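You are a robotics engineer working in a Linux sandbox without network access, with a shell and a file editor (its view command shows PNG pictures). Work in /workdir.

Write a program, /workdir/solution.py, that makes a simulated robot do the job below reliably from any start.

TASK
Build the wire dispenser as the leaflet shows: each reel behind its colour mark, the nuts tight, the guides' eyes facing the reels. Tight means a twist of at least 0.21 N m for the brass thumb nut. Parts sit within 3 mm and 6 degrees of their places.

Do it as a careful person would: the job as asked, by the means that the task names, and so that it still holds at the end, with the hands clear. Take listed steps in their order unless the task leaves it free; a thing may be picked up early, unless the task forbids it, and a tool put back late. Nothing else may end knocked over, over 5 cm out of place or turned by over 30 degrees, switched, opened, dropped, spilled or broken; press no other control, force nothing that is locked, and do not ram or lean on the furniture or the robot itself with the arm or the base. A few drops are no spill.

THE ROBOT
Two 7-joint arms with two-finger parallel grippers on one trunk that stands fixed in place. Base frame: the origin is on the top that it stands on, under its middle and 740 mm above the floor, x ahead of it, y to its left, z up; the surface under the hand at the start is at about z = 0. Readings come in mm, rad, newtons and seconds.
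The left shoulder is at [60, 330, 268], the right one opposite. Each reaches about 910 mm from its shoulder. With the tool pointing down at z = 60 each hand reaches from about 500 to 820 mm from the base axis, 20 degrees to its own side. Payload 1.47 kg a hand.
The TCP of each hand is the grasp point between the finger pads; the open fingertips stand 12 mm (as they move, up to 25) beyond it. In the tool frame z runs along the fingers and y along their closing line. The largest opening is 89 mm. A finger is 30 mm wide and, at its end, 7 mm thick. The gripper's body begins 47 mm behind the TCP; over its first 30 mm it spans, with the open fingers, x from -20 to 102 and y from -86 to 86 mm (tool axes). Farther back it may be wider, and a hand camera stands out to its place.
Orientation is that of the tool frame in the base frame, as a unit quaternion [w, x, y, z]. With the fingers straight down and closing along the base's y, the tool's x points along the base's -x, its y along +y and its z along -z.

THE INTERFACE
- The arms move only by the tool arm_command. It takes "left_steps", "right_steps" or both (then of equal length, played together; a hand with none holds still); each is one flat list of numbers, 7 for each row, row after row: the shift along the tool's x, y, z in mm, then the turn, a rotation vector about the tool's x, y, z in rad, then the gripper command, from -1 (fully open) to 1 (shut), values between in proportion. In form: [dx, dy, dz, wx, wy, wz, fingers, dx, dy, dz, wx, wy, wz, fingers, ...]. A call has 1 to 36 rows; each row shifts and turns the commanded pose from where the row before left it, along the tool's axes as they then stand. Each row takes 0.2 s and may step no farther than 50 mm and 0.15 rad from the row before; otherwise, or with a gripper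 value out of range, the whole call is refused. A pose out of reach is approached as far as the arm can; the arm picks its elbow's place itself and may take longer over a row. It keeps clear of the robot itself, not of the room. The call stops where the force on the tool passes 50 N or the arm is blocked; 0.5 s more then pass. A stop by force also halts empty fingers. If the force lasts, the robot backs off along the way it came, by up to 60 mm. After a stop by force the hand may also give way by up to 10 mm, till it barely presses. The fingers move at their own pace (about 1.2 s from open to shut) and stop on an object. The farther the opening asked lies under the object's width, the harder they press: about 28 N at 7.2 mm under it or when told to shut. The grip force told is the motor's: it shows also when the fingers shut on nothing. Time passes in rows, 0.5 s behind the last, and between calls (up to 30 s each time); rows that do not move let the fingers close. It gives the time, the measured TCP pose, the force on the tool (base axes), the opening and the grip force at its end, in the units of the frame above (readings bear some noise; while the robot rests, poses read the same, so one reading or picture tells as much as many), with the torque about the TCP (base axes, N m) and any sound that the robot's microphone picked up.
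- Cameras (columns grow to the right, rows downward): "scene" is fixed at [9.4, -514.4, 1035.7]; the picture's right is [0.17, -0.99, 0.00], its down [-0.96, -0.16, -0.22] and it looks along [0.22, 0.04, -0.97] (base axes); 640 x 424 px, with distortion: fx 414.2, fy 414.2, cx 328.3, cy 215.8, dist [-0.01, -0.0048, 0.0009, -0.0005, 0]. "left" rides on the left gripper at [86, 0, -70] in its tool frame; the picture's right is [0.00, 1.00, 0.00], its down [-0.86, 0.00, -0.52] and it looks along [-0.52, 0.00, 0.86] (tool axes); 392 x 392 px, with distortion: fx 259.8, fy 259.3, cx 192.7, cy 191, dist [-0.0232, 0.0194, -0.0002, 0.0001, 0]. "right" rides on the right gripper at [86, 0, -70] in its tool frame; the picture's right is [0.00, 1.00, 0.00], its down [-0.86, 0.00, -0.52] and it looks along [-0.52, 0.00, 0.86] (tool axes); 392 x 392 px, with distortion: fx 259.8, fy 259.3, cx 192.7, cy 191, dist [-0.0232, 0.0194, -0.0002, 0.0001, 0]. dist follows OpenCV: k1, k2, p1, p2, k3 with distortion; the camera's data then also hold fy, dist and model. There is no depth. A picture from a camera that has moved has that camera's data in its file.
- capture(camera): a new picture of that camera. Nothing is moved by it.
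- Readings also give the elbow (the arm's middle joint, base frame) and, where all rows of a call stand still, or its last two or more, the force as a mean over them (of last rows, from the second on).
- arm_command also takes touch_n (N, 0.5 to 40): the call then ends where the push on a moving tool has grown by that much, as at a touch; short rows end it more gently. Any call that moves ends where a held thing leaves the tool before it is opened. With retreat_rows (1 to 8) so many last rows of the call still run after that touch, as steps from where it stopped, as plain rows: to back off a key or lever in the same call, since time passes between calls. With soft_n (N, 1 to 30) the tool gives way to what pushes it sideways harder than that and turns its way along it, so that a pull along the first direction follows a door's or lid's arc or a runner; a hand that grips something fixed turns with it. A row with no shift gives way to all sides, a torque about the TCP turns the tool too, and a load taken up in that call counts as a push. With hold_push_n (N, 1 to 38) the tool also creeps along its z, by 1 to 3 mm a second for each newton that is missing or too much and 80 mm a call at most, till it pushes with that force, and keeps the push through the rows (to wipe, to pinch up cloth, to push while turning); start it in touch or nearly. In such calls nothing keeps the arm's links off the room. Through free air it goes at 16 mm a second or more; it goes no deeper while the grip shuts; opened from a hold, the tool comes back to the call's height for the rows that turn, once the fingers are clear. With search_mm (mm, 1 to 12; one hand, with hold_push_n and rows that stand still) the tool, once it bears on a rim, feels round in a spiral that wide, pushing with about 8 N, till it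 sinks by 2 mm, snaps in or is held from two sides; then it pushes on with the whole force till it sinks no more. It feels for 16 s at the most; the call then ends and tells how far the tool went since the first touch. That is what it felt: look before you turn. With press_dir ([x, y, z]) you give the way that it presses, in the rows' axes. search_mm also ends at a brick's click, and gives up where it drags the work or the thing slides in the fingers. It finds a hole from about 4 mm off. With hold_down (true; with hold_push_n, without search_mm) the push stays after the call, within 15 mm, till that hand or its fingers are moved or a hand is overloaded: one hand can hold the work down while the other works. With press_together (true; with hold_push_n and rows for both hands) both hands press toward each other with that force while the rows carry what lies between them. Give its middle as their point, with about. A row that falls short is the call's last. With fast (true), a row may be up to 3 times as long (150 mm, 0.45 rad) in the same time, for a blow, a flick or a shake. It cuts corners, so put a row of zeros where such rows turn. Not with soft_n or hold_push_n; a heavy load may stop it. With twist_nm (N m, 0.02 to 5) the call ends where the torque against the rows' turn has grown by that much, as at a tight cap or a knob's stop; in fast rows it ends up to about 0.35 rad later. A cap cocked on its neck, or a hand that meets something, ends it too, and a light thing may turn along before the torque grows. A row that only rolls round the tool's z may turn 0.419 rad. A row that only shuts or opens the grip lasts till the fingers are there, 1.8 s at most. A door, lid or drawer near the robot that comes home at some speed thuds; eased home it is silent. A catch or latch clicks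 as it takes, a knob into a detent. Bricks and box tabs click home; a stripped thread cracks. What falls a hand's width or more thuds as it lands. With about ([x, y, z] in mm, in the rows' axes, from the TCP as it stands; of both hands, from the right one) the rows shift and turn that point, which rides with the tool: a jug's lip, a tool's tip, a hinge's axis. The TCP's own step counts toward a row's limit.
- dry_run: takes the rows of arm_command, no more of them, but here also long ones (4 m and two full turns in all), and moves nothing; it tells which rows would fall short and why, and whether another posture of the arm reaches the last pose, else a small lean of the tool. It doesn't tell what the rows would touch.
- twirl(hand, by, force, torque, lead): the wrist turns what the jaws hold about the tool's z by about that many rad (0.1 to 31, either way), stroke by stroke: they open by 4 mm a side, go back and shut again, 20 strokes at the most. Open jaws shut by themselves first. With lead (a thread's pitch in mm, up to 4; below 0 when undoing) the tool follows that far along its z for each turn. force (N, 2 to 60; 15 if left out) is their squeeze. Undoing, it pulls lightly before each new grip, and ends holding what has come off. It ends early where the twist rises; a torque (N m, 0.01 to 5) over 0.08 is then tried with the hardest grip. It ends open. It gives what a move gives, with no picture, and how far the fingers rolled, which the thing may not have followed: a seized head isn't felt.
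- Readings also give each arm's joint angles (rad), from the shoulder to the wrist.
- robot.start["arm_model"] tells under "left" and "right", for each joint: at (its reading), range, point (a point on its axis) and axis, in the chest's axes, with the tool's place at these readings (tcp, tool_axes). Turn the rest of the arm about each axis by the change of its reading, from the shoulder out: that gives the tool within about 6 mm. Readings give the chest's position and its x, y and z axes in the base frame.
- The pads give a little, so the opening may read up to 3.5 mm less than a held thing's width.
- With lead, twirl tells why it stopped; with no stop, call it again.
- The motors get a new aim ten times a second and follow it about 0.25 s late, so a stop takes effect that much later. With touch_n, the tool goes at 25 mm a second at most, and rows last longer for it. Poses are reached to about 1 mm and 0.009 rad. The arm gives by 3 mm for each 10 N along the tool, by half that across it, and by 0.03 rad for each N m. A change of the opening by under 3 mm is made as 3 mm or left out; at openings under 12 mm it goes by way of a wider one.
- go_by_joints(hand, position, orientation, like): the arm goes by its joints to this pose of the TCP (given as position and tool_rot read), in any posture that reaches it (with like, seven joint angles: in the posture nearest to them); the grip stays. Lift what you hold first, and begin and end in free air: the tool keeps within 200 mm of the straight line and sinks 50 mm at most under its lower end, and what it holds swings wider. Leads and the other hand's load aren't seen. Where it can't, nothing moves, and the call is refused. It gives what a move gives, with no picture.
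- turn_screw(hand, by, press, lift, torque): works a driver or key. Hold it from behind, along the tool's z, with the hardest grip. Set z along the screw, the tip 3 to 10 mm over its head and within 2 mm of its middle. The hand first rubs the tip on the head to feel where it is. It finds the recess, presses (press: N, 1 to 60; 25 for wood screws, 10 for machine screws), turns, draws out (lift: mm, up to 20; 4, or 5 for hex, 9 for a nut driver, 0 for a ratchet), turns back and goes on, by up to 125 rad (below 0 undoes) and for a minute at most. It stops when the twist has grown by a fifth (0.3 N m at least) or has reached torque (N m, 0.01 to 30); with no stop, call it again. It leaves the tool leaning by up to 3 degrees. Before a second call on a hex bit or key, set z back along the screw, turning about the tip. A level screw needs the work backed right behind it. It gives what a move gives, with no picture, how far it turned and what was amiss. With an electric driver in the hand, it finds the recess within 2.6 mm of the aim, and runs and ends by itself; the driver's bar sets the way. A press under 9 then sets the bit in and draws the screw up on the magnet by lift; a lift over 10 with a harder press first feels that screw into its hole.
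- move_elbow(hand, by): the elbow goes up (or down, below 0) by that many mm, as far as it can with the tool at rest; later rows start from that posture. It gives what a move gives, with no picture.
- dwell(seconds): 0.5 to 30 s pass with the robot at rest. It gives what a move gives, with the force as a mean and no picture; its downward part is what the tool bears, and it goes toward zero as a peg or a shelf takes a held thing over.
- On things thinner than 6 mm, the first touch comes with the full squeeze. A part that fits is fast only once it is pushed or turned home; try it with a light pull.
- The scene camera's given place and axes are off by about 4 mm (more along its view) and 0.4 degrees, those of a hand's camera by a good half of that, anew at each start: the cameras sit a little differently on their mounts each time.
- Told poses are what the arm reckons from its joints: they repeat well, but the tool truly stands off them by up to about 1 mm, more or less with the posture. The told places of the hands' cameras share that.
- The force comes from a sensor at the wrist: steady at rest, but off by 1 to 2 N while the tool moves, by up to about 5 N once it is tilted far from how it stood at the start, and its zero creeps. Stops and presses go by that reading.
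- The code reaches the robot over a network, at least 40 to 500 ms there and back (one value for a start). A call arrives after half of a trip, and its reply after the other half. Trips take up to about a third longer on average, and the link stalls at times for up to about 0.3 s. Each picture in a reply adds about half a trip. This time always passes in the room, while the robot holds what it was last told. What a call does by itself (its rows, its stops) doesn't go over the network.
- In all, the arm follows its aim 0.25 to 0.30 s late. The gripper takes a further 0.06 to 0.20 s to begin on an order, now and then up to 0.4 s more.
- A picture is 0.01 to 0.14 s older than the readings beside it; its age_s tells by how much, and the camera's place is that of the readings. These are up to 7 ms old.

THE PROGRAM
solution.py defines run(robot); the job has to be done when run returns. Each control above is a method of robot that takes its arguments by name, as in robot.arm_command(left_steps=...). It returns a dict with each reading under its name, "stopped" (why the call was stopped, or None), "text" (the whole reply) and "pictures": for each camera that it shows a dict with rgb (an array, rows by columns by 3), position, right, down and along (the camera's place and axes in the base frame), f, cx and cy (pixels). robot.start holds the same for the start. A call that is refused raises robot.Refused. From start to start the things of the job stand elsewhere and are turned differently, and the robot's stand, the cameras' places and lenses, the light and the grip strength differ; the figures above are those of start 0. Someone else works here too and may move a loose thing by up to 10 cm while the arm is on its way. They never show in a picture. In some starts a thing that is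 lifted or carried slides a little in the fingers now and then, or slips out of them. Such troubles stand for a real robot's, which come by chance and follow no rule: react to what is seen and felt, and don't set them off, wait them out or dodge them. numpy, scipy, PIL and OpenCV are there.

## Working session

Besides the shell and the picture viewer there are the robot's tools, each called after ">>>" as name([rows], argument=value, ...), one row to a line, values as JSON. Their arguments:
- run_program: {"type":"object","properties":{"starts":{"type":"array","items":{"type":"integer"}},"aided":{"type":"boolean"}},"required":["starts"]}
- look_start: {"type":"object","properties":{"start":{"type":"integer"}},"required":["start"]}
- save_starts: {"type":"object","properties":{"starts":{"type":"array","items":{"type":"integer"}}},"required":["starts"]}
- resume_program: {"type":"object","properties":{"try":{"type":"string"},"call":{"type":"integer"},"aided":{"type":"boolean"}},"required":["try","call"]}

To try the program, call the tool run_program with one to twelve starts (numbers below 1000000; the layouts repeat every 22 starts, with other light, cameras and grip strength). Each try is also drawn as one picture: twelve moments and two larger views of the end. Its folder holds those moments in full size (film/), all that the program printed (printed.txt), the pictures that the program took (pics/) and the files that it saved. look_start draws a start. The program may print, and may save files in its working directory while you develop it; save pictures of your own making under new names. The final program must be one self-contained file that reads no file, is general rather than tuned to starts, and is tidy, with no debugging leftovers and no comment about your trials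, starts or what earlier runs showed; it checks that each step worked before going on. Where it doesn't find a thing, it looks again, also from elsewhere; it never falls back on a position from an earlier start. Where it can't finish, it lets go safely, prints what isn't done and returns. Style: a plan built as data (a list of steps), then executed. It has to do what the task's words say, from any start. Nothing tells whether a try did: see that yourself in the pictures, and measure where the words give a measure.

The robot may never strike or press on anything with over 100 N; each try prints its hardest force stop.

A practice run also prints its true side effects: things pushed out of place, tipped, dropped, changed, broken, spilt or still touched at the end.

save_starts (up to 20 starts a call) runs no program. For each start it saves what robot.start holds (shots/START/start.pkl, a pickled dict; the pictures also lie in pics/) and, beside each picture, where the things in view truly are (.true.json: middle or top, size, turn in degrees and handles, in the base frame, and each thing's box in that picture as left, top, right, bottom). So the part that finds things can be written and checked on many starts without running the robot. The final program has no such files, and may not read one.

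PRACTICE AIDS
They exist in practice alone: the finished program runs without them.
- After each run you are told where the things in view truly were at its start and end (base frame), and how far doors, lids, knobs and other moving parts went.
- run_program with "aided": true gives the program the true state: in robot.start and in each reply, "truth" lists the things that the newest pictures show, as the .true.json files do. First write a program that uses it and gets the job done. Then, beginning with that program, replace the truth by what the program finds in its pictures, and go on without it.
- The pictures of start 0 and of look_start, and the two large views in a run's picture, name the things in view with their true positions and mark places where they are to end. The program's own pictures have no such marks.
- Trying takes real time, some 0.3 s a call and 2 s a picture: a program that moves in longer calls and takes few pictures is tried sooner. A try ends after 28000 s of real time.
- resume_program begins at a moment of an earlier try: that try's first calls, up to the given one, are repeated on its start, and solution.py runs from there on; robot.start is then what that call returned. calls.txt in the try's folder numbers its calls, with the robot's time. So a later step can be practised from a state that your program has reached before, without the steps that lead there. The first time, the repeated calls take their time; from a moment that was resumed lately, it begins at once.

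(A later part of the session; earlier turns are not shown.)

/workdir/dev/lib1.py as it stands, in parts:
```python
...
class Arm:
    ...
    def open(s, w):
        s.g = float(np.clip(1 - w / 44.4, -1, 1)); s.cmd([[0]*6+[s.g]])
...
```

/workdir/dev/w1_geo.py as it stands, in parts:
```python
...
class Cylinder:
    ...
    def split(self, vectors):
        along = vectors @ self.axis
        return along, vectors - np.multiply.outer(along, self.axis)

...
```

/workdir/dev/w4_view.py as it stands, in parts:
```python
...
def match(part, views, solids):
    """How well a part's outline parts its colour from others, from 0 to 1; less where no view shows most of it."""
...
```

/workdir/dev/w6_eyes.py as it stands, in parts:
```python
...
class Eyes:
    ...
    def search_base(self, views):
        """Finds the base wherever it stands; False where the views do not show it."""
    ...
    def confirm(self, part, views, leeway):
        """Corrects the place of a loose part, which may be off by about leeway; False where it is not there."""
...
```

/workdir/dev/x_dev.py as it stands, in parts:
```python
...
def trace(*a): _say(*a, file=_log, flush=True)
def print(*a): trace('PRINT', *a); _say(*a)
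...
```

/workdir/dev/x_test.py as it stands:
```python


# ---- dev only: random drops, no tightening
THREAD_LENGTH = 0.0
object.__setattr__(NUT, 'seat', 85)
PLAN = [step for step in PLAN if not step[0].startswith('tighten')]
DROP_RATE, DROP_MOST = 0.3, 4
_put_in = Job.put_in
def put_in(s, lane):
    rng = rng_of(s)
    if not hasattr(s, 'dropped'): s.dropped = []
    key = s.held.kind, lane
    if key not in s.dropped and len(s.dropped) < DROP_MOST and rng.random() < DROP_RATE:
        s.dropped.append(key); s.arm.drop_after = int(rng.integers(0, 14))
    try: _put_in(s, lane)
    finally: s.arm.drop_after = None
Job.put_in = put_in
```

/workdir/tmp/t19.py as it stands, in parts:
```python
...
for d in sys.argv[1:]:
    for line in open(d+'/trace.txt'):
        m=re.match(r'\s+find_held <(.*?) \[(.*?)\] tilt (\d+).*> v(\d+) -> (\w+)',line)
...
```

>>> run_program(starts=[44,45,46,48,49,50,51,52], aided=true)

```text
start 44: the program ran to its end; ended at 855 s after 694 calls; force stops 0; side effects: none; picture: runs/022_start44/film.png
truly, at the start (base frame, mm): dispenser base middle [226.0, -464.0, 46.0], turned -81.0 degrees; brake hub middle [404.0, -386.0, 9.0], turned 173.0 degrees; yellow wire reel middle [394.0, -250.0, 23.0], turned -174.0 degrees; clamp hub middle [156.0, -650.0, 9.0], turned 179.0 degrees; wire guide middle [368.0, -458.0, 30.0], turned -90.0 degrees; brake hub middle [317.0, -288.0, 9.0], turned 172.0 degrees; white wire reel middle [242.0, -278.0, 23.0], turned 163.0 degrees; clamp hub middle [285.0, -675.0, 9.0], turned -176.0 degrees; wire guide middle [368.0, -510.0, 30.0], turned -90.0 degrees; brake hub middle [404.0, -165.0, 9.0], turned -177.0 degrees; blue wire reel middle [228.0, -191.0, 23.0], turned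 166.0 degrees; clamp hub middle [347.0, -610.0, 9.0], turned -180.0 degrees; wire guide middle [368.0, -562.0, 30.0], turned -90.0 degrees; brass thumb nut middle [146.0, -704.0, 7.0], turned 157.0 degrees; brass thumb nut middle [229.0, -725.0, 7.0], turned 174.0 degrees; brass thumb nut middle [401.0, -631.0, 7.0], turned -166.0 degrees
truly, at the end (base frame, mm): dispenser base middle [244.0, -456.0, 46.0], turned -91.0 degrees; brake hub middle [271.0, -545.0, 21.0], turned -172.0 degrees; yellow wire reel middle [275.0, -369.0, 45.0], turned 179.0 degrees; clamp hub middle [272.0, -457.0, 69.0], turned 164.0 degrees; wire guide middle [200.0, -367.0, 38.0], turned -91.0 degrees; brake hub middle [274.0, -369.0, 21.0], turned 178.0 degrees; white wire reel middle [271.0, -457.0, 45.0], turned 149.0 degrees; clamp hub middle [274.0, -369.0, 69.0], turned -180.0 degrees; wire guide middle [198.0, -455.0, 38.0], turned -91.0 degrees; brake hub middle [272.0, -457.0, 21.0], turned -167.0 degrees; blue wire reel middle [271.0, -544.0, 45.0], turned 150.0 degrees; clamp hub middle [270.0, -544.0, 69.0], turned 164.0 degrees; wire guide middle [196.0, -543.0, 38.0], turned -91.0 degrees; brass thumb nut middle [272.0, -457.0, 92.0], turned 157.0 degrees; brass thumb nut middle [274.0, -369.0, 92.0], turned -143.0 degrees; brass thumb nut middle [271.0, -545.0, 92.0], turned -167.0 degrees
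The brake hub has slipped out of the fingers.
brake hub 2: the brake hub is not in its place
The clamp hub has slipped out of the fingers.
The brass thumb nut has slipped out of the fingers.
The dispenser is built.

start 45: the program crashed; ended at 33 s after 30 calls; force stops 0; side effects: none; picture: runs/022_start45/film.png
truly, at the start (base frame, mm): dispenser base middle [223.0, -469.0, 46.0], turned -84.0 degrees; brake hub middle [348.0, -382.0, 9.0], turned -178.0 degrees; yellow wire reel middle [301.0, -281.0, 23.0], turned 179.0 degrees; clamp hub middle [218.0, -632.0, 9.0], turned 180.0 degrees; wire guide middle [368.0, -458.0, 30.0], turned -90.0 degrees; brake hub middle [397.0, -275.0, 9.0], turned 147.0 degrees; white wire reel middle [186.0, -274.0, 23.0], turned 164.0 degrees; clamp hub middle [271.0, -639.0, 9.0], turned -179.0 degrees; wire guide middle [368.0, -510.0, 30.0], turned -90.0 degrees; brake hub middle [332.0, -172.0, 9.0], turned -157.0 degrees; blue wire reel middle [148.0, -150.0, 23.0], turned 148.0 degrees; clamp hub middle [345.0, -611.0, 9.0], turned -169.0 degrees; wire guide middle [368.0, -562.0, 30.0], turned -90.0 degrees; brass thumb nut middle [182.0, -688.0, 7.0], turned 172.0 degrees; brass thumb nut middle [214.0, -737.0, 7.0], turned 179.0 degrees; brass thumb nut middle [380.0, -687.0, 7.0], turned 164.0 degrees
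truly, at the end (base frame, mm): dispenser base middle [223.0, -469.0, 46.0], turned -84.0 degrees; brake hub middle [348.0, -382.0, 9.0], turned -178.0 degrees; yellow wire reel middle [301.0, -281.0, 23.0], turned 179.0 degrees; clamp hub middle [218.0, -632.0, 9.0], turned 180.0 degrees; wire guide middle [368.0, -458.0, 30.0], turned -90.0 degrees; brake hub middle [397.0, -275.0, 9.0], turned 147.0 degrees; white wire reel middle [186.0, -274.0, 23.0], turned 164.0 degrees; clamp hub middle [271.0, -639.0, 9.0], turned -179.0 degrees; wire guide middle [368.0, -510.0, 30.0], turned -90.0 degrees; brake hub middle [332.0, -172.0, 9.0], turned -157.0 degrees; blue wire reel middle [148.0, -150.0, 23.0], turned 148.0 degrees; clamp hub middle [345.0, -611.0, 9.0], turned -169.0 degrees; wire guide middle [368.0, -562.0, 30.0], turned -90.0 degrees; brass thumb nut middle [182.0, -688.0, 7.0], turned 172.0 degrees; brass thumb nut middle [214.0, -737.0, 7.0], turned 179.0 degrees; brass thumb nut middle [380.0, -687.0, 7.0], turned 164.0 degrees
Traceback (most recent call last):
  File "solution.py", line 1524, in run
    try: _run(Spy(robot))
         ~~~~^^^^^^^^^^^^
  File "solution.py", line 1437, in run
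    if not job.attempt(*step):
           ~~~~~~~~~~~^^^^^^^
  File "solution.py", line 1521, in attempt
    trace('==', name, 't', s.arm.reading['clock'], 'call', s.arm.robot.n); return _attempt(s, name, *a)
                                                                                  ~~~~~~~~^^^^^^^^^^^^^
  File "solution.py", line 1345, in attempt
    action(self, *arguments)
    ~~~~~~^^^^^^^^^^^^^^^^^^
  File "solution.py", line 1356, in get_ready
    self.eyes.survey()
    ~~~~~~~~~~~~~~~~^^
  File "solution.py", line 1480, in g
    r = f(s, *a, **k)
  File "solution.py", line 968, in survey
    if bench.missing(kind):
       ~~~~~~~~~~~~~^^^^^^
  File "solution.py", line 307, in missing
    return KIT[kind] - sum(part.kind is kind for part in self.parts())
           ~~~^^^^^^
KeyError: Kind(name='brass thumb nut', colour='brass', tiers=((7.25, 0, 4), (14.8, 4, 13), (14.2, 13, 14)), bore=4.1, width=30, tips=4, seat=85)

start 46: the program ran to its end; ended at 879 s after 594 calls; force stops 0; side effects: none; picture: runs/022_start46/film.png
truly, at the start (base frame, mm): dispenser base middle [262.0, -466.0, 46.0], turned -85.0 degrees; brake hub middle [418.0, -421.0, 9.0], turned -175.0 degrees; yellow wire reel middle [314.0, -252.0, 23.0], turned -176.0 degrees; clamp hub middle [191.0, -669.0, 9.0], turned 167.0 degrees; wire guide middle [368.0, -458.0, 30.0], turned -90.0 degrees; brake hub middle [410.0, -285.0, 9.0], turned -147.0 degrees; white wire reel middle [204.0, -266.0, 23.0], turned -163.0 degrees; clamp hub middle [249.0, -637.0, 9.0], turned 170.0 degrees; wire guide middle [368.0, -510.0, 30.0], turned -90.0 degrees; brake hub middle [335.0, -139.0, 9.0], turned 166.0 degrees; clamp hub middle [326.0, -634.0, 9.0],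 turned 175.0 degrees; wire guide middle [368.0, -562.0, 30.0], turned -90.0 degrees; brass thumb nut middle [222.0, -729.0, 7.0], turned 157.0 degrees; brass thumb nut middle [287.0, -699.0, 7.0], turned -179.0 degrees; brass thumb nut middle [425.0, -574.0, 7.0], turned 177.0 degrees; leaflet middle [586.0, -408.0, 133.0], turned -81.0 degrees
truly, at the end (base frame, mm): dispenser base middle [262.0, -466.0, 46.0], turned -85.0 degrees; yellow wire reel middle [283.0, -376.0, 45.0], turned -171.0 degrees; clamp hub middle [290.0, -463.0, 69.0], turned 172.0 degrees; wire guide middle [217.0, -469.0, 38.0], turned -85.0 degrees; brake hub middle [290.0, -463.0, 21.0], turned -161.0 degrees; white wire reel middle [290.0, -463.0, 45.0], turned -157.0 degrees; clamp hub middle [297.0, -551.0, 69.0], turned 177.0 degrees; wire guide middle [224.0, -558.0, 38.0], turned -85.0 degrees; brake hub middle [283.0, -376.0, 21.0], turned 171.0 degrees; blue wire reel middle [297.0, -550.0, 45.0], turned 65.0 degrees; wire guide middle [209.0, -382.0, 38.0], turned -85.0 degrees; brass thumb nut middle [298.0, -551.0, 92.0], turned 176.0 degrees; brass thumb nut middle [290.0, -464.0, 92.0], turned -177.0 degrees; leaflet middle [529.0, 350.0, 133.0], turned -90.0 degrees; small retainer middle [360.0, 140.0, 7.0], turned -82.0 degrees; large retainer middle [300.0, 140.0, 7.0], turned -99.0 degrees
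brake hub 2: the brake hub is not where it was
The brass thumb nut has slipped out of the fingers.
nut 2: the brass thumb nut is not in its place
The dispenser is built.

start 48: the program crashed; ended at 34 s after 30 calls; force stops 0; side effects: none; picture: runs/022_start48/film.png
truly, at the start (base frame, mm): dispenser base middle [210.0, -452.0, 46.0], turned -80.0 degrees; brake hub middle [339.0, -395.0, 9.0], turned 144.0 degrees; yellow wire reel middle [329.0, -245.0, 23.0], turned 172.0 degrees; clamp hub middle [165.0, -656.0, 9.0], turned -157.0 degrees; wire guide middle [368.0, -458.0, 30.0], turned -90.0 degrees; brake hub middle [402.0, -295.0, 9.0], turned -160.0 degrees; white wire reel middle [218.0, -266.0, 23.0], turned -165.0 degrees; clamp hub middle [231.0, -633.0, 9.0], turned -149.0 degrees; wire guide middle [368.0, -510.0, 30.0], turned -90.0 degrees; brake hub middle [368.0, -169.0, 9.0], turned 168.0 degrees; clamp hub middle [368.0, -674.0, 9.0], turned -171.0 degrees; wire guide middle [368.0, -562.0, 30.0], turned -90.0 degrees; brass thumb nut middle [246.0, -742.0, 7.0], turned 177.0 degrees; brass thumb nut middle [253.0, -693.0, 7.0], turned 179.0 degrees; brass thumb nut middle [451.0, -690.0, 7.0], turned -156.0 degrees; small retainer middle [360.0, 140.0, 7.0], turned -82.0 degrees
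truly, at the end (base frame, mm): dispenser base middle [210.0, -452.0, 46.0], turned -80.0 degrees; brake hub middle [339.0, -395.0, 9.0], turned 144.0 degrees; yellow wire reel middle [329.0, -245.0, 23.0], turned 172.0 degrees; clamp hub middle [165.0, -656.0, 9.0], turned -157.0 degrees; wire guide middle [368.0, -458.0, 30.0], turned -90.0 degrees; brake hub middle [402.0, -295.0, 9.0], turned -160.0 degrees; white wire reel middle [218.0, -266.0, 23.0], turned -165.0 degrees; clamp hub middle [231.0, -633.0, 9.0], turned -149.0 degrees; wire guide middle [368.0, -510.0, 30.0], turned -90.0 degrees; brake hub middle [368.0, -169.0, 9.0], turned 168.0 degrees; blue wire reel middle [145.0, -163.0, 23.0], turned -158.0 degrees; clamp hub middle [368.0, -674.0, 9.0], turned -171.0 degrees; wire guide middle [368.0, -562.0, 30.0], turned -90.0 degrees; brass thumb nut middle [246.0, -742.0, 7.0], turned 177.0 degrees; brass thumb nut middle [253.0, -693.0, 7.0], turned 179.0 degrees; brass thumb nut middle [451.0, -690.0, 7.0], turned -156.0 degrees
Traceback (most recent call last):
  File "solution.py", line 1524, in run
    try: _run(Spy(robot))
         ~~~~^^^^^^^^^^^^
  File "solution.py", line 1437, in run
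    if not job.attempt(*step):
           ~~~~~~~~~~~^^^^^^^
  File "solution.py", line 1521, in attempt
    trace('==', name, 't', s.arm.reading['clock'], 'call', s.arm.robot.n); return _attempt(s, name, *a)
                                                                                  ~~~~~~~~^^^^^^^^^^^^^
  File "solution.py", line 1345, in attempt
    action(self, *arguments)
    ~~~~~~^^^^^^^^^^^^^^^^^^
  File "solution.py", line 1356, in get_ready
    self.eyes.survey()
    ~~~~~~~~~~~~~~~~^^
  File "solution.py", line 1480, in g
    r = f(s, *a, **k)
  File "solution.py", line 968, in survey
    if bench.missing(kind):
       ~~~~~~~~~~~~~^^^^^^
  File "solution.py", line 307, in missing
    return KIT[kind] - sum(part.kind is kind for part in self.parts())
           ~~~^^^^^^
KeyError: Kind(name='brass thumb nut', colour='brass', tiers=((7.25, 0, 4), (14.8, 4, 13), (14.2, 13, 14)), bore=4.1, width=30, tips=4, seat=85)

start 49: the program crashed; ended at 33 s after 30 calls; force stops 0; side effects: none; picture: runs/022_start49/film.png
truly, at the start (base frame, mm): dispenser base middle [223.0, -453.0, 46.0], turned -89.0 degrees; brake hub middle [330.0, -390.0, 9.0], turned -163.0 degrees; yellow wire reel middle [305.0, -272.0, 23.0], turned 170.0 degrees; clamp hub middle [88.0, -569.0, 9.0], turned 161.0 degrees; wire guide middle [368.0, -458.0, 30.0], turned -90.0 degrees; brake hub middle [371.0, -312.0, 9.0], turned -180.0 degrees; white wire reel middle [225.0, -257.0, 23.0], turned -178.0 degrees; clamp hub middle [212.0, -621.0, 9.0], turned -171.0 degrees; wire guide middle [368.0, -510.0, 30.0], turned -90.0 degrees; brake hub middle [308.0, -141.0, 9.0], turned 154.0 degrees; blue wire reel middle [167.0, -157.0, 23.0], turned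 160.0 degrees; clamp hub middle [393.0, -656.0, 9.0], turned -172.0 degrees; wire guide middle [368.0, -562.0, 30.0], turned -90.0 degrees; brass thumb nut middle [131.0, -661.0, 7.0], turned 159.0 degrees; brass thumb nut middle [223.0, -701.0, 7.0], turned -167.0 degrees; brass thumb nut middle [382.0, -719.0, 7.0], turned -163.0 degrees
truly, at the end (base frame, mm): dispenser base middle [223.0, -453.0, 46.0], turned -89.0 degrees; brake hub middle [330.0, -390.0, 9.0], turned -163.0 degrees; yellow wire reel middle [305.0, -272.0, 23.0], turned 170.0 degrees; clamp hub middle [88.0, -569.0, 9.0], turned 161.0 degrees; wire guide middle [368.0, -458.0, 30.0], turned -90.0 degrees; brake hub middle [371.0, -312.0, 9.0], turned -180.0 degrees; white wire reel middle [225.0, -257.0, 23.0], turned -178.0 degrees; clamp hub middle [212.0, -621.0, 9.0], turned -171.0 degrees; wire guide middle [368.0, -510.0, 30.0], turned -90.0 degrees; brake hub middle [308.0, -141.0, 9.0], turned 154.0 degrees; blue wire reel middle [167.0, -157.0, 23.0], turned 160.0 degrees; clamp hub middle [393.0, -656.0, 9.0], turned -172.0 degrees; wire guide middle [368.0, -562.0, 30.0], turned -90.0 degrees; brass thumb nut middle [131.0, -661.0, 7.0], turned 159.0 degrees; brass thumb nut middle [223.0, -701.0, 7.0], turned -167.0 degrees; brass thumb nut middle [382.0, -719.0, 7.0], turned -163.0 degrees
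Traceback (most recent call last):
  File "solution.py", line 1524, in run
    try: _run(Spy(robot))
         ~~~~^^^^^^^^^^^^
  File "solution.py", line 1437, in run
    if not job.attempt(*step):
           ~~~~~~~~~~~^^^^^^^
  File "solution.py", line 1521, in attempt
    trace('==', name, 't', s.arm.reading['clock'], 'call', s.arm.robot.n); return _attempt(s, name, *a)
                                                                                  ~~~~~~~~^^^^^^^^^^^^^
  File "solution.py", line 1345, in attempt
    action(self, *arguments)
    ~~~~~~^^^^^^^^^^^^^^^^^^
  File "solution.py", line 1356, in get_ready
    self.eyes.survey()
    ~~~~~~~~~~~~~~~~^^
  File "solution.py", line 1480, in g
    r = f(s, *a, **k)
  File "solution.py", line 968, in survey
    if bench.missing(kind):
       ~~~~~~~~~~~~~^^^^^^
  File "solution.py", line 307, in missing
    return KIT[kind] - sum(part.kind is kind for part in self.parts())
           ~~~^^^^^^
KeyError: Kind(name='brass thumb nut', colour='brass', tiers=((7.25, 0, 4), (14.8, 4, 13), (14.2, 13, 14)), bore=4.1, width=30, tips=4, seat=85)

start 50: the program crashed; ended at 46 s after 30 calls; force stops 0; side effects: none; picture: runs/022_start50/film.png
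truly, at the start (base frame, mm): dispenser base middle [207.0, -457.0, 46.0], turned -98.0 degrees; brake hub middle [334.0, -381.0, 9.0], turned 162.0 degrees; yellow wire reel middle [299.0, -250.0, 23.0], turned -175.0 degrees; clamp hub middle [216.0, -626.0, 9.0], turned -173.0 degrees; wire guide middle [368.0, -458.0, 30.0], turned -90.0 degrees; brake hub middle [408.0, -357.0, 9.0], turned 175.0 degrees; white wire reel middle [184.0, -276.0, 23.0], turned -170.0 degrees; clamp hub middle [323.0, -578.0, 9.0], turned -159.0 degrees; wire guide middle [368.0, -510.0, 30.0], turned -90.0 degrees; brake hub middle [221.0, -152.0, 9.0], turned -155.0 degrees; clamp hub middle [337.0, -674.0, 9.0], turned -160.0 degrees; wire guide middle [368.0, -562.0, 30.0], turned -90.0 degrees; brass thumb nut middle [195.0, -690.0, 7.0], turned 149.0 degrees; brass thumb nut middle [258.0, -725.0, 7.0], turned -179.0 degrees; brass thumb nut middle [422.0, -617.0, 7.0], turned -152.0 degrees; large retainer middle [300.0, 140.0, 7.0], turned -99.0 degrees
truly, at the end (base frame, mm): dispenser base middle [207.0, -457.0, 46.0], turned -98.0 degrees; brake hub middle [334.0, -381.0, 9.0], turned 162.0 degrees; yellow wire reel middle [299.0, -250.0, 23.0], turned -175.0 degrees; clamp hub middle [216.0, -626.0, 9.0], turned -173.0 degrees; wire guide middle [368.0, -458.0, 30.0], turned -90.0 degrees; brake hub middle [408.0, -357.0, 9.0], turned 175.0 degrees; white wire reel middle [184.0, -276.0, 23.0], turned -170.0 degrees; clamp hub middle [323.0, -578.0, 9.0], turned -159.0 degrees; wire guide middle [368.0, -510.0, 30.0], turned -90.0 degrees; brake hub middle [221.0, -152.0, 9.0], turned -155.0 degrees; clamp hub middle [337.0, -674.0, 9.0], turned -160.0 degrees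; wire guide middle [368.0, -562.0, 30.0], turned -90.0 degrees; brass thumb nut middle [195.0, -690.0, 7.0], turned 149.0 degrees; brass thumb nut middle [258.0, -725.0, 7.0], turned -179.0 degrees; brass thumb nut middle [422.0, -617.0, 7.0], turned -152.0 degrees; leaflet middle [568.0, -436.0, 133.0], turned -93.0 degrees
Traceback (most recent call last):
  File "solution.py", line 1524, in run
    try: _run(Spy(robot))
         ~~~~^^^^^^^^^^^^
  File "solution.py", line 1437, in run
    if not job.attempt(*step):
           ~~~~~~~~~~~^^^^^^^
  File "solution.py", line 1521, in attempt
    trace('==', name, 't', s.arm.reading['clock'], 'call', s.arm.robot.n); return _attempt(s, name, *a)
                                                                                  ~~~~~~~~^^^^^^^^^^^^^
  File "solution.py", line 1345, in attempt
    action(self, *arguments)
    ~~~~~~^^^^^^^^^^^^^^^^^^
  File "solution.py", line 1356, in get_ready
    self.eyes.survey()
    ~~~~~~~~~~~~~~~~^^
  File "solution.py", line 1480, in g
    r = f(s, *a, **k)
  File "solution.py", line 968, in survey
    if bench.missing(kind):
       ~~~~~~~~~~~~~^^^^^^
  File "solution.py", line 307, in missing
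    return KIT[kind] - sum(part.kind is kind for part in self.parts())
           ~~~^^^^^^
KeyError: Kind(name='brass thumb nut', colour='brass', tiers=((7.25, 0, 4), (14.8, 4, 13), (14.2, 13, 14)), bore=4.1, width=30, tips=4, seat=85)

start 51: the program ran to its end; ended at 774 s after 561 calls; force stops 0; side effects: none; picture: runs/022_start51/film.png
truly, at the start (base frame, mm): dispenser base middle [208.0, -446.0, 46.0], turned -84.0 degrees; brake hub middle [340.0, -410.0, 9.0], turned -180.0 degrees; yellow wire reel middle [388.0, -247.0, 23.0], turned -178.0 degrees; clamp hub middle [95.0, -616.0, 9.0], turned 162.0 degrees; wire guide middle [368.0, -458.0, 30.0], turned -90.0 degrees; brake hub middle [350.0, -321.0, 9.0], turned -170.0 degrees; white wire reel middle [238.0, -267.0, 23.0], turned -173.0 degrees; clamp hub middle [278.0, -622.0, 9.0], turned -178.0 degrees; wire guide middle [368.0, -510.0, 30.0], turned -90.0 degrees; brake hub middle [318.0, -132.0, 9.0], turned 168.0 degrees; blue wire reel middle [187.0, -186.0, 23.0], turned 179.0 degrees; clamp hub middle [286.0, -691.0, 9.0], turned 175.0 degrees; wire guide middle [368.0, -562.0, 30.0], turned -90.0 degrees; brass thumb nut middle [199.0, -689.0, 7.0], turned -171.0 degrees; brass thumb nut middle [227.0, -738.0, 7.0], turned 178.0 degrees; brass thumb nut middle [350.0, -705.0, 7.0], turned 175.0 degrees
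truly, at the end (base frame, mm): dispenser base middle [237.0, -437.0, 46.0], turned -98.0 degrees; yellow wire reel middle [278.0, -353.0, 45.0], turned -175.0 degrees; clamp hub middle [278.0, -353.0, 69.0], turned 168.0 degrees; wire guide middle [368.0, -458.0, 30.0], turned -90.0 degrees; brake hub middle [264.0, -440.0, 21.0], turned 179.0 degrees; white wire reel middle [264.0, -440.0, 45.0], turned -177.0 degrees; clamp hub middle [264.0, -441.0, 69.0], turned 176.0 degrees; wire guide middle [368.0, -510.0, 30.0], turned -90.0 degrees; brake hub middle [278.0, -353.0, 21.0], turned 168.0 degrees; blue wire reel middle [252.0, -527.0, 45.0], turned 170.0 degrees; clamp hub middle [252.0, -528.0, 69.0], turned 165.0 degrees; wire guide middle [368.0, -562.0, 30.0], turned -90.0 degrees; brass thumb nut middle [215.0, -375.0, 19.0], turned 162.0 degrees; brass thumb nut middle [227.0, -738.0, 7.0], turned 178.0 degrees; brass thumb nut middle [277.0, -354.0, 92.0], turned -176.0 degrees; small latch lock middle [360.0, 210.0, 19.0], turned -90.0 degrees
The brake hub has slipped out of the fingers.
The brake hub has slipped out of the fingers.
The white wire reel has slipped out of the fingers.
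reel 2: the white wire reel is not in its place
The brass thumb nut has slipped out of the fingers.
nut 2: the brass thumb nut is not in its place
nut 2: no room for the hand
nut 2: no room for the hand
nut 2: no room for the hand
nut 2: no room for the hand
nut 2: no room for the hand
Not done: nut 2, nut 3, guide 1, guide 2, guide 3.

start 52: the program crashed; ended at 35 s after 30 calls; force stops 0; side effects: none; picture: runs/022_start52/film.png
truly, at the start (base frame, mm): dispenser base middle [221.0, -446.0, 46.0], turned -77.0 degrees; brake hub middle [415.0, -512.0, 9.0], turned 174.0 degrees; yellow wire reel middle [377.0, -254.0, 23.0], turned 177.0 degrees; clamp hub middle [82.0, -519.0, 9.0], turned -148.0 degrees; wire guide middle [368.0, -458.0, 30.0], turned -90.0 degrees; brake hub middle [395.0, -405.0, 9.0], turned 172.0 degrees; white wire reel middle [258.0, -259.0, 23.0], turned -173.0 degrees; clamp hub middle [188.0, -620.0, 9.0], turned -156.0 degrees; wire guide middle [368.0, -510.0, 30.0], turned -90.0 degrees; brake hub middle [231.0, -144.0, 9.0], turned 156.0 degrees; blue wire reel middle [157.0, -249.0, 23.0], turned 164.0 degrees; clamp hub middle [308.0, -629.0, 9.0], turned -151.0 degrees; wire guide middle [368.0, -562.0, 30.0], turned -90.0 degrees; brass thumb nut middle [114.0, -633.0, 7.0], turned 174.0 degrees; brass thumb nut middle [242.0, -687.0, 7.0], turned 159.0 degrees; brass thumb nut middle [299.0, -698.0, 7.0], turned 152.0 degrees
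truly, at the end (base frame, mm): dispenser base middle [221.0, -446.0, 46.0], turned -77.0 degrees; brake hub middle [415.0, -512.0, 9.0], turned 174.0 degrees; yellow wire reel middle [377.0, -254.0, 23.0], turned 177.0 degrees; clamp hub middle [82.0, -519.0, 9.0], turned -148.0 degrees; wire guide middle [368.0, -458.0, 30.0], turned -90.0 degrees; brake hub middle [395.0, -405.0, 9.0], turned 172.0 degrees; white wire reel middle [258.0, -259.0, 23.0], turned -173.0 degrees; clamp hub middle [188.0, -620.0, 9.0], turned -156.0 degrees; wire guide middle [368.0, -510.0, 30.0], turned -90.0 degrees; brake hub middle [231.0, -144.0, 9.0], turned 156.0 degrees; blue wire reel middle [157.0, -249.0, 23.0], turned 164.0 degrees; clamp hub middle [308.0, -629.0, 9.0], turned -151.0 degrees; wire guide middle [368.0, -562.0, 30.0], turned -90.0 degrees; brass thumb nut middle [114.0, -633.0, 7.0], turned 174.0 degrees; brass thumb nut middle [242.0, -687.0, 7.0], turned 159.0 degrees; brass thumb nut middle [299.0, -698.0, 7.0], turned 152.0 degrees
Traceback (most recent call last):
  File "solution.py", line 1524, in run
    try: _run(Spy(robot))
         ~~~~^^^^^^^^^^^^
  File "solution.py", line 1437, in run
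    if not job.attempt(*step):
           ~~~~~~~~~~~^^^^^^^
  File "solution.py", line 1521, in attempt
    trace('==', name, 't', s.arm.reading['clock'], 'call', s.arm.robot.n); return _attempt(s, name, *a)
                                                                                  ~~~~~~~~^^^^^^^^^^^^^
  File "solution.py", line 1345, in attempt
    action(self, *arguments)
    ~~~~~~^^^^^^^^^^^^^^^^^^
  File "solution.py", line 1356, in get_ready
    self.eyes.survey()
    ~~~~~~~~~~~~~~~~^^
  File "solution.py", line 1480, in g
    r = f(s, *a, **k)
  File "solution.py", line 968, in survey
    if bench.missing(kind):
       ~~~~~~~~~~~~~^^^^^^
  File "solution.py", line 307, in missing
    return KIT[kind] - sum(part.kind is kind for part in self.parts())
           ~~~^^^^^^
KeyError: Kind(name='brass thumb nut', colour='brass', tiers=((7.25, 0, 4), (14.8, 4, 13), (14.2, 13, 14)), bore=4.1, width=30, tips=4, seat=85)
```

```bash
cd /workdir && sed -i "s/^object.__setattr__(NUT, 'seat', 85)/_kit = list(KIT.items()); object.__setattr__(NUT, 'seat', 85); KIT = dict(_kit)/" dev/x_test.py && cat > tmp/tr.sh <<'E'
#!/bin/bash
# tr.sh run_dir : the steps of a trace that had trouble
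python - "$@" <<'P'
import sys,re
for d in sys.argv[1:]:
    print('#####',d)
    for sec in re.split(r'(?m)^(?===)',open(d+'/trace.txt').read()):
        if re.search(r'PRINT (?!The dispenser)|Traceback',sec):
            for l in sec.split('\n'):
                if re.match(r'\s+(find_held|find_base).*True|\s+search_base.*True|\s+confirm.*True|     yello|     white|     blue|     wire|     brake|     clamp|     brass',l) or not l.strip(): continue
                print(re.sub(r' +',' ',l)[:170])
P
E
chmod +x tmp/tr.sh; tmp/tr.sh runs/022_start44 runs/022_start46 runs/022_start51
```

```text
##### runs/022_start44
== brake hub 2 t 82.3 call 61
 go_over None -> <[ 403.4 -166.6 25.7 210.0 0.0] open 58 cost -9> [ 2.7 -0.5 -1.9 1.9 2.6 -1.1 0.5]
 seize <brake hub [ 403.4 -165.1 0.0] tilt 0 yaw 0> <[ 403.4 -165.1 25.7 210.0 0.0] open 58 cost 0> 33.50 -> None w 41.9
 call 78 arm_command [ 342.4 -387.9 164.5] heard: thud
 DROPPED near [ 342.4 -387.9 164.5]
PRINT The brake hub has slipped out of the fingers.
 shows brake hub 1 0.00 -> False v18 q 0.16 0.99
PRINT brake hub 2: the brake hub is not in its place
 take_posture False -> None 
 confirm <brass thumb nut [ 144.7 -704.3 0.0] tilt 0 yaw 0> -> False v23 q 0.80 0.05
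 spots brake hub [[381, -306, 10], [18, 30, 10], [27, -33, 10], [243, -342, 10], [258, -261, 10]]
 fallen [v24 v25 v26 v27] [ 381.0 -306.0 10.5] [<brake hub [ 381.2 -305.7 4.1] tilt 11 yaw 2> 0.60] TRUE off [-0.8 0.7 3.9] tilt 0
 spots brass thumb nut [[156, -699, 7]]
 fallen [v28 v29 v30 v31] [ 156.0 -699.0 7.4] [<brass thumb nut [ 145.5 -703.4 -0.0] tilt 0 yaw -1> 0.90] TRUE off [-0.5 0.6 -0.0] tilt 0
 survey -> None v31 <base [ 224.7 -464.8] -81.6> mount [ 3.9 -0.3 -2.5 0.2 0.1 -0.1] ('yellow', 'white', 'blue')
 go_over -> <[ 384.9 -315.6 29.6 291.7 0.0] open 51 cost -8> [ 0.1 -0.4 -0.1 2.6 -0.1 0.9 1.3]
 seize <brake hub [ 381.2 -305.7 4.1] tilt 11 yaw 2> <[ 384.9 -315.6 29.6 291.7 0.0] open 51 cost -8> 4 -> None w 40.8
 go_over -> <[368.5 -90.7 27.0 310.0 10.7] open 57 cost -9> [ 0.5 -0.2 0.1 2.4 0.2 0.9 1.3]
 call 145 arm_command [368.4 -90.4 30.4] stopped in row 9 (right hand): the force on the tool changed by as much as was asked
 put_down -> [358.6 -79.1 16.2] [368.6 -90.1 165.1 -50.0 10.7]
 fallen [v32 v33 v34 v35] [358.6 -79.1 16.2] [<brake hub [358.0 -78.8 0.0] tilt 0 yaw 4> 0.83] TRUE off [-0.0 -0.8 0.0] tilt 0
 go_over None -> <[358.0 -78.8 25.7 285.0 0.0] open 58 cost -10> [ 0.4 -0.2 0.3 2.4 0.1 0.9 2.0]
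 seize <brake hub [357.6 -78.2 0.0] tilt 0 yaw 4> <[357.6 -78.2 25.7 285.0 0.0] open 58 cost 0> 33.50 -> None w 40.8
 go_over -> <[ 252.4 -460.3 48.1 -81.6 -0.2] open 58 cost -10> [-0.2 -0.9 -0.3 2.9 -0.3 1.1 1.1]
 put_in 1 -> None foot [ 0.2 0.1 10.7]
 shows brake hub 1 0.00 -> True v40 q 0.78 0.72
== clamp hub 3 t 488.5 call 384
 go_over None -> <[ 345.7 -610.0 33.4 270.0 0.0] open 50 cost -8> [ 1.4 -1.0 -1.6 1.9 2.2 -1.4 -1.5]
 seize <clamp hub [ 347.1 -610.1 0.0] tilt 0 yaw 0> <[ 347.1 -610.1 33.4 270.0 0.0] open 50 cost 0> 25.50 -> None w 33.9
 go_over -> <[ 266.4 -547.0 93.6 263.4 0.0] open 50 cost -10> [ 1.0 -0.9 -1.3 2.3 2.3 -1.3 -1.3]
 DROPPED near [ 266.1 -547.5 127.8]
PRINT The clamp hub has slipped out of the fingers.
 shows clamp hub 2 0.00 -> True v76 q 0.91 0.98
== nut 3 t 723.9 call 573
 go_over False -> <[ 399.9 -632.0 28.7 240.0 0.0] open 46 cost -10> [-0.2 0.0 -0.6 2.2 0.0 0.9 1.4]
 seize <brass thumb nut [ 400.5 -631.2 0.0] tilt 0 yaw 0> <[ 400.5 -631.2 28.7 240.0 0.0] open 46 cost 0> 21.50 -> None w 30.1
 go_over -> <[ 269.6 -545.5 113.9 239.0 0.1] open 46 cost -10> [-0.3 -0.6 -0.5 2.7 -0.3 1.0 1.6]
 DROPPED near [ 268.7 -545.7 135.7]
PRINT The brass thumb nut has slipped out of the fingers.
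 shows brass thumb nut 2 0.00 -> True v109 q 0.90 0.98
##### runs/022_start46
== brake hub 2 t 98.0 call 57
 go_over None -> <[ 411.0 -285.1 25.7 285.0 0.0] open 58 cost -10> [-0.1 -0.3 0.2 2.5 0.1 0.9 1.4]
 confirm <brake hub [ 410.7 -285.4 0.0] tilt 0 yaw 0> -> False v16 q 0.03 0.00
PRINT brake hub 2: the brake hub is not where it was
 confirm <brake hub [ 410.7 -285.4 0.0] tilt 0 yaw 0> -> False v21 q 0.02 0.00
 spots brake hub [[414, -210, 10], [18, 30, 10], [30, -30, 10], [222, -249, 10], [288, -345, 10]]
 fallen [v22 v23 v24 v25] [ 414.0 -210.0 10.5] [<brake hub [ 413.4 -209.1 0.0] tilt 0 yaw 7> 0.89] TRUE off [ 0.4 -1.1 0.0] tilt 0
 survey -> None v25 <base [ 263.0 -467.2] -85.2> mount [ 1.4 -1.0 2.6 0.5 -0.0 0.1] ('yellow', 'white', 'blue')
 go_over None -> <[ 413.4 -209.1 25.7 270.0 0.0] open 58 cost -10> [-0.0 -0.3 0.3 2.5 0.1 0.9 1.8]
 seize <brake hub [ 412.9 -209.1 0.0] tilt 0 yaw 7> <[ 412.9 -209.1 25.7 270.0 0.0] open 58 cost 0> 33.50 -> None w 41.2
 go_over -> <[ 290.9 -464.9 48.0 -85.2 0.1] open 58 cost -10> [-0.4 -0.7 -0.2 2.8 -0.1 1.0 1.1]
 call 121 arm_command [ 291.1 -465.4 115.0] stopped in row 1 (right hand): the force on the tool changed by as much as was asked
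 call 123 arm_command [ 290.1 -463.8 47.9] the right tool went since the first touch: [-0.3, 0.4, -53.1]
 feel_in 7 4 -> False 
 put_in 1 -> None foot [0.5 0.1 9.8]
 shows brake hub 1 0.00 -> True v31 q 0.86 0.81
== nut 2 t 587.4 call 387
 go_over False -> <[ 288.0 -700.4 28.7 240.0 0.0] open 46 cost -10> [-0.3 -0.0 -0.7 2.3 -0.0 0.9 1.1]
 seize <brass thumb nut [ 287.1 -699.6 0.0] tilt 0 yaw 0> <[ 287.1 -699.6 28.7 240.0 0.0] open 46 cost 0> 21.50 -> None w 28.8
 call 405 arm_command [ 292.1 -464.4 165.0] heard: thud
 DROPPED near [ 292.1 -464.4 165.0]
PRINT The brass thumb nut has slipped out of the fingers.
 shows brass thumb nut 1 0.00 -> False v77 q 0.28 0.98
PRINT nut 2: the brass thumb nut is not in its place
 spots brass thumb nut [[342, -630, 7]]
 fallen [v83 v84 v85 v86] [ 342.0 -630.0 7.4] [<brass thumb nut [ 341.9 -628.7 0.0] tilt 0 yaw -0> 0.89] TRUE off [0.9 0.3 0.0] tilt 0
 survey -> None v86 <base [ 263.3 -466.6] -85.1> mount [ 1.4 -1.0 2.6 0.5 -0.0 0.1] ('yellow', 'white', 'blue')
 go_over False -> <[ 426.6 -573.7 28.7 210.0 0.0] open 46 cost -10> [ 0.0 -0.0 -0.6 2.2 -0.0 0.9 2.0]
 seize <brass thumb nut [ 425.4 -573.8 0.0] tilt 0 yaw 0> <[ 425.4 -573.8 28.7 210.0 0.0] open 46 cost 0> 21.50 -> None w 29.2
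 go_over -> <[ 291.3 -464.0 113.3 214.9 -0.0] open 46 cost -10> [-0.1 -0.7 -0.5 2.8 -0.3 1.1 2.3]
 call 473 arm_command [ 290.6 -463.1 113.6] stopped in row 2 (right hand): the force on the tool changed by as much as was asked
 put_in 1 -> None foot [-0.7 0.5 0.3]
 shows brass thumb nut 1 0.00 -> True v91 q 0.89 0.97
##### runs/022_start51
== brake hub 1 t 38.4 call 30
 take_posture True -> None 
 go_over True -> <[ 318.0 -132.1 25.7 225.0 0.0] open 58 cost -10> [ 2.6 -0.4 -1.7 2.1 2.7 -1.0 0.4]
 seize <brake hub [ 317.5 -132.4 0.0] tilt 0 yaw 0> <[ 317.5 -132.4 25.7 225.0 0.0] open 58 cost 0> 33.50 -> None w 41.9
 DROPPED near [ 226.5 -355.1 164.6]
PRINT The brake hub has slipped out of the fingers.
 shows brake hub 0 0.00 -> True v12 q 0.70 0.43
== brake hub 2 t 92.0 call 57
 go_over True -> <[ 349.9 -320.7 25.7 225.0 0.0] open 58 cost -10> [ 1.8 -0.8 -1.3 2.3 2.3 -1.2 0.2]
 seize <brake hub [ 349.8 -321.1 0.0] tilt 0 yaw 0> <[ 349.8 -321.1 25.7 225.0 0.0] open 58 cost 0> 33.50 -> None w 41.6
 go_over -> <[ 235.1 -443.1 48.1 230.9 -0.1] open 58 cost -10> [ 1.1 -1.1 -1.0 2.7 2.3 -1.4 -0.2]
 DROPPED near [ 234.8 -443.1 120.1]
PRINT The brake hub has slipped out of the fingers.
 shows brake hub 1 0.00 -> True v17 q 0.75 0.62
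== reel 2 t 203.3 call 141
 go_over True -> <[ 237.7 -267.5 39.6 285.0 0.0] open 72 cost -10> [ 1.5 -0.6 -0.8 2.6 2.6 -1.0 -0.8]
 seize <white wire reel [ 237.7 -267.7 0.0] tilt 0 yaw 0> <[ 237.7 -267.7 39.6 285.0 0.0] open 72 cost 0> 47.50 -> None w 55.0
 go_over -> <[ 235.2 -442.8 61.4 -69.1 0.0] open 72 cost -10> [ 1.1 -1.0 -1.0 2.6 2.3 -1.3 -1.3]
 DROPPED near [ 234.2 -442.9 145.3]
PRINT The white wire reel has slipped out of the fingers.
 shows white wire reel 1 0.00 -> False v33 q 0.23 0.81
PRINT reel 2: the white wire reel is not in its place
 take_posture False -> None 
 spots white wire reel [[513, -324, 14], [222, -438, 26], [-27, -387, 39], [-27, -57, 39], [-27, -273, 39]]
 fallen [v39 v40 v41 v42] [ 513.0 -324.0 13.9] [<white wire reel [ 529.3 -329.9 26.2] tilt 43 yaw 73> 0.25] TRUE off [312.9 113.2 -10.0] tilt 1
 fallen [v43 v44 v45 v46] [ 222.0 -438.0 25.9] [<white wire reel [ 231.6 -442.3 30.0] tilt 0 yaw -0> 0.91] TRUE off [-0.4 -0.3 0.0] tilt 1
 survey -> None v46 <base [ 207.7 -446.2] -84.2> mount [-1.5 -0.9 0.7 0.4 -0.4 0.0] ('yellow', 'white', 'blue')
 take_posture True -> None 
 go_over True -> <[ 231.6 -442.3 69.6 225.0 0.0] open 72 cost -10> [ 0.4 -0.5 -0.8 2.6 2.8 -1.0 -0.8]
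 seize <white wire reel [ 231.3 -442.4 30.0] tilt 0 yaw -0> <[ 231.3 -442.4 69.6 225.0 0.0] open 72 cost 0> 47.50 -> None w 55.7
 go_over -> <[ 235.6 -443.4 61.9 230.8 0.2] open 72 cost -10> [ 0.5 -0.5 -0.8 2.6 2.7 -1.0 -0.9]
 call 246 arm_command [ 235.0 -442.8 62.1] stopped in row 3 (right hand): the force on the tool changed by as much as was asked
 put_in 1 -> None foot [-0.4 0.2 0.2]
 shows white wire reel 1 0.00 -> True v51 q 0.98 0.97
== nut 2 t 612.0 call 435
 go_over False -> <[ 199.0 -689.6 28.7 345.0 0.0] open 46 cost -10> [-0.2 -0.3 -1.0 2.4 -0.4 0.9 -0.7]
 seize <brass thumb nut [ 198.6 -689.3 0.0] tilt 0 yaw 0> <[ 198.6 -689.3 28.7 345.0 0.0] open 46 cost 0> 21.50 -> None w 27.5
 DROPPED near [ 263.0 -440.5 164.4]
PRINT The brass thumb nut has slipped out of the fingers.
 shows brass thumb nut 1 0.00 -> False v86 q 0.16 0.97
PRINT nut 2: the brass thumb nut is not in its place
 spots brass thumb nut [[213, -375, 19], [222, -447, 19]]
 fallen [v92 v93 v94 v95] [ 213.0 -375.0 19.4] [<brass thumb nut [ 214.3 -375.5 12.0] tilt 0 yaw -1> 0.92] TRUE off [-0.7 -0.5 0.0] tilt 0
 survey -> None v95 <base [ 236.6 -437.2] -98.0> mount [-1.5 -0.9 0.7 0.4 -0.4 0.0] ('yellow', 'white', 'blue')
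PRINT nut 2: no room for the hand
 survey -> None v100 <base [ 236.5 -437.3] -98.0> mount [-1.5 -0.9 0.7 0.4 -0.4 0.0] ('yellow', 'white', 'blue')
PRINT nut 2: no room for the hand
 survey -> None v105 <base [ 236.5 -437.2] -98.0> mount [-1.5 -0.9 0.7 0.4 -0.4 0.0] ('yellow', 'white', 'blue')
PRINT nut 2: no room for the hand
 survey -> None v110 <base [ 236.5 -437.3] -98.0> mount [-1.5 -0.9 0.7 0.4 -0.4 0.0] ('yellow', 'white', 'blue')
PRINT nut 2: no room for the hand
 survey -> None v115 <base [ 236.5 -437.2] -98.0> mount [-1.5 -0.9 0.7 0.4 -0.4 0.0] ('yellow', 'white', 'blue')
PRINT nut 2: no room for the hand
== let go t 770.3 call 560
PRINT Not done: nut 2, nut 3, guide 1, guide 2, guide 3.
```

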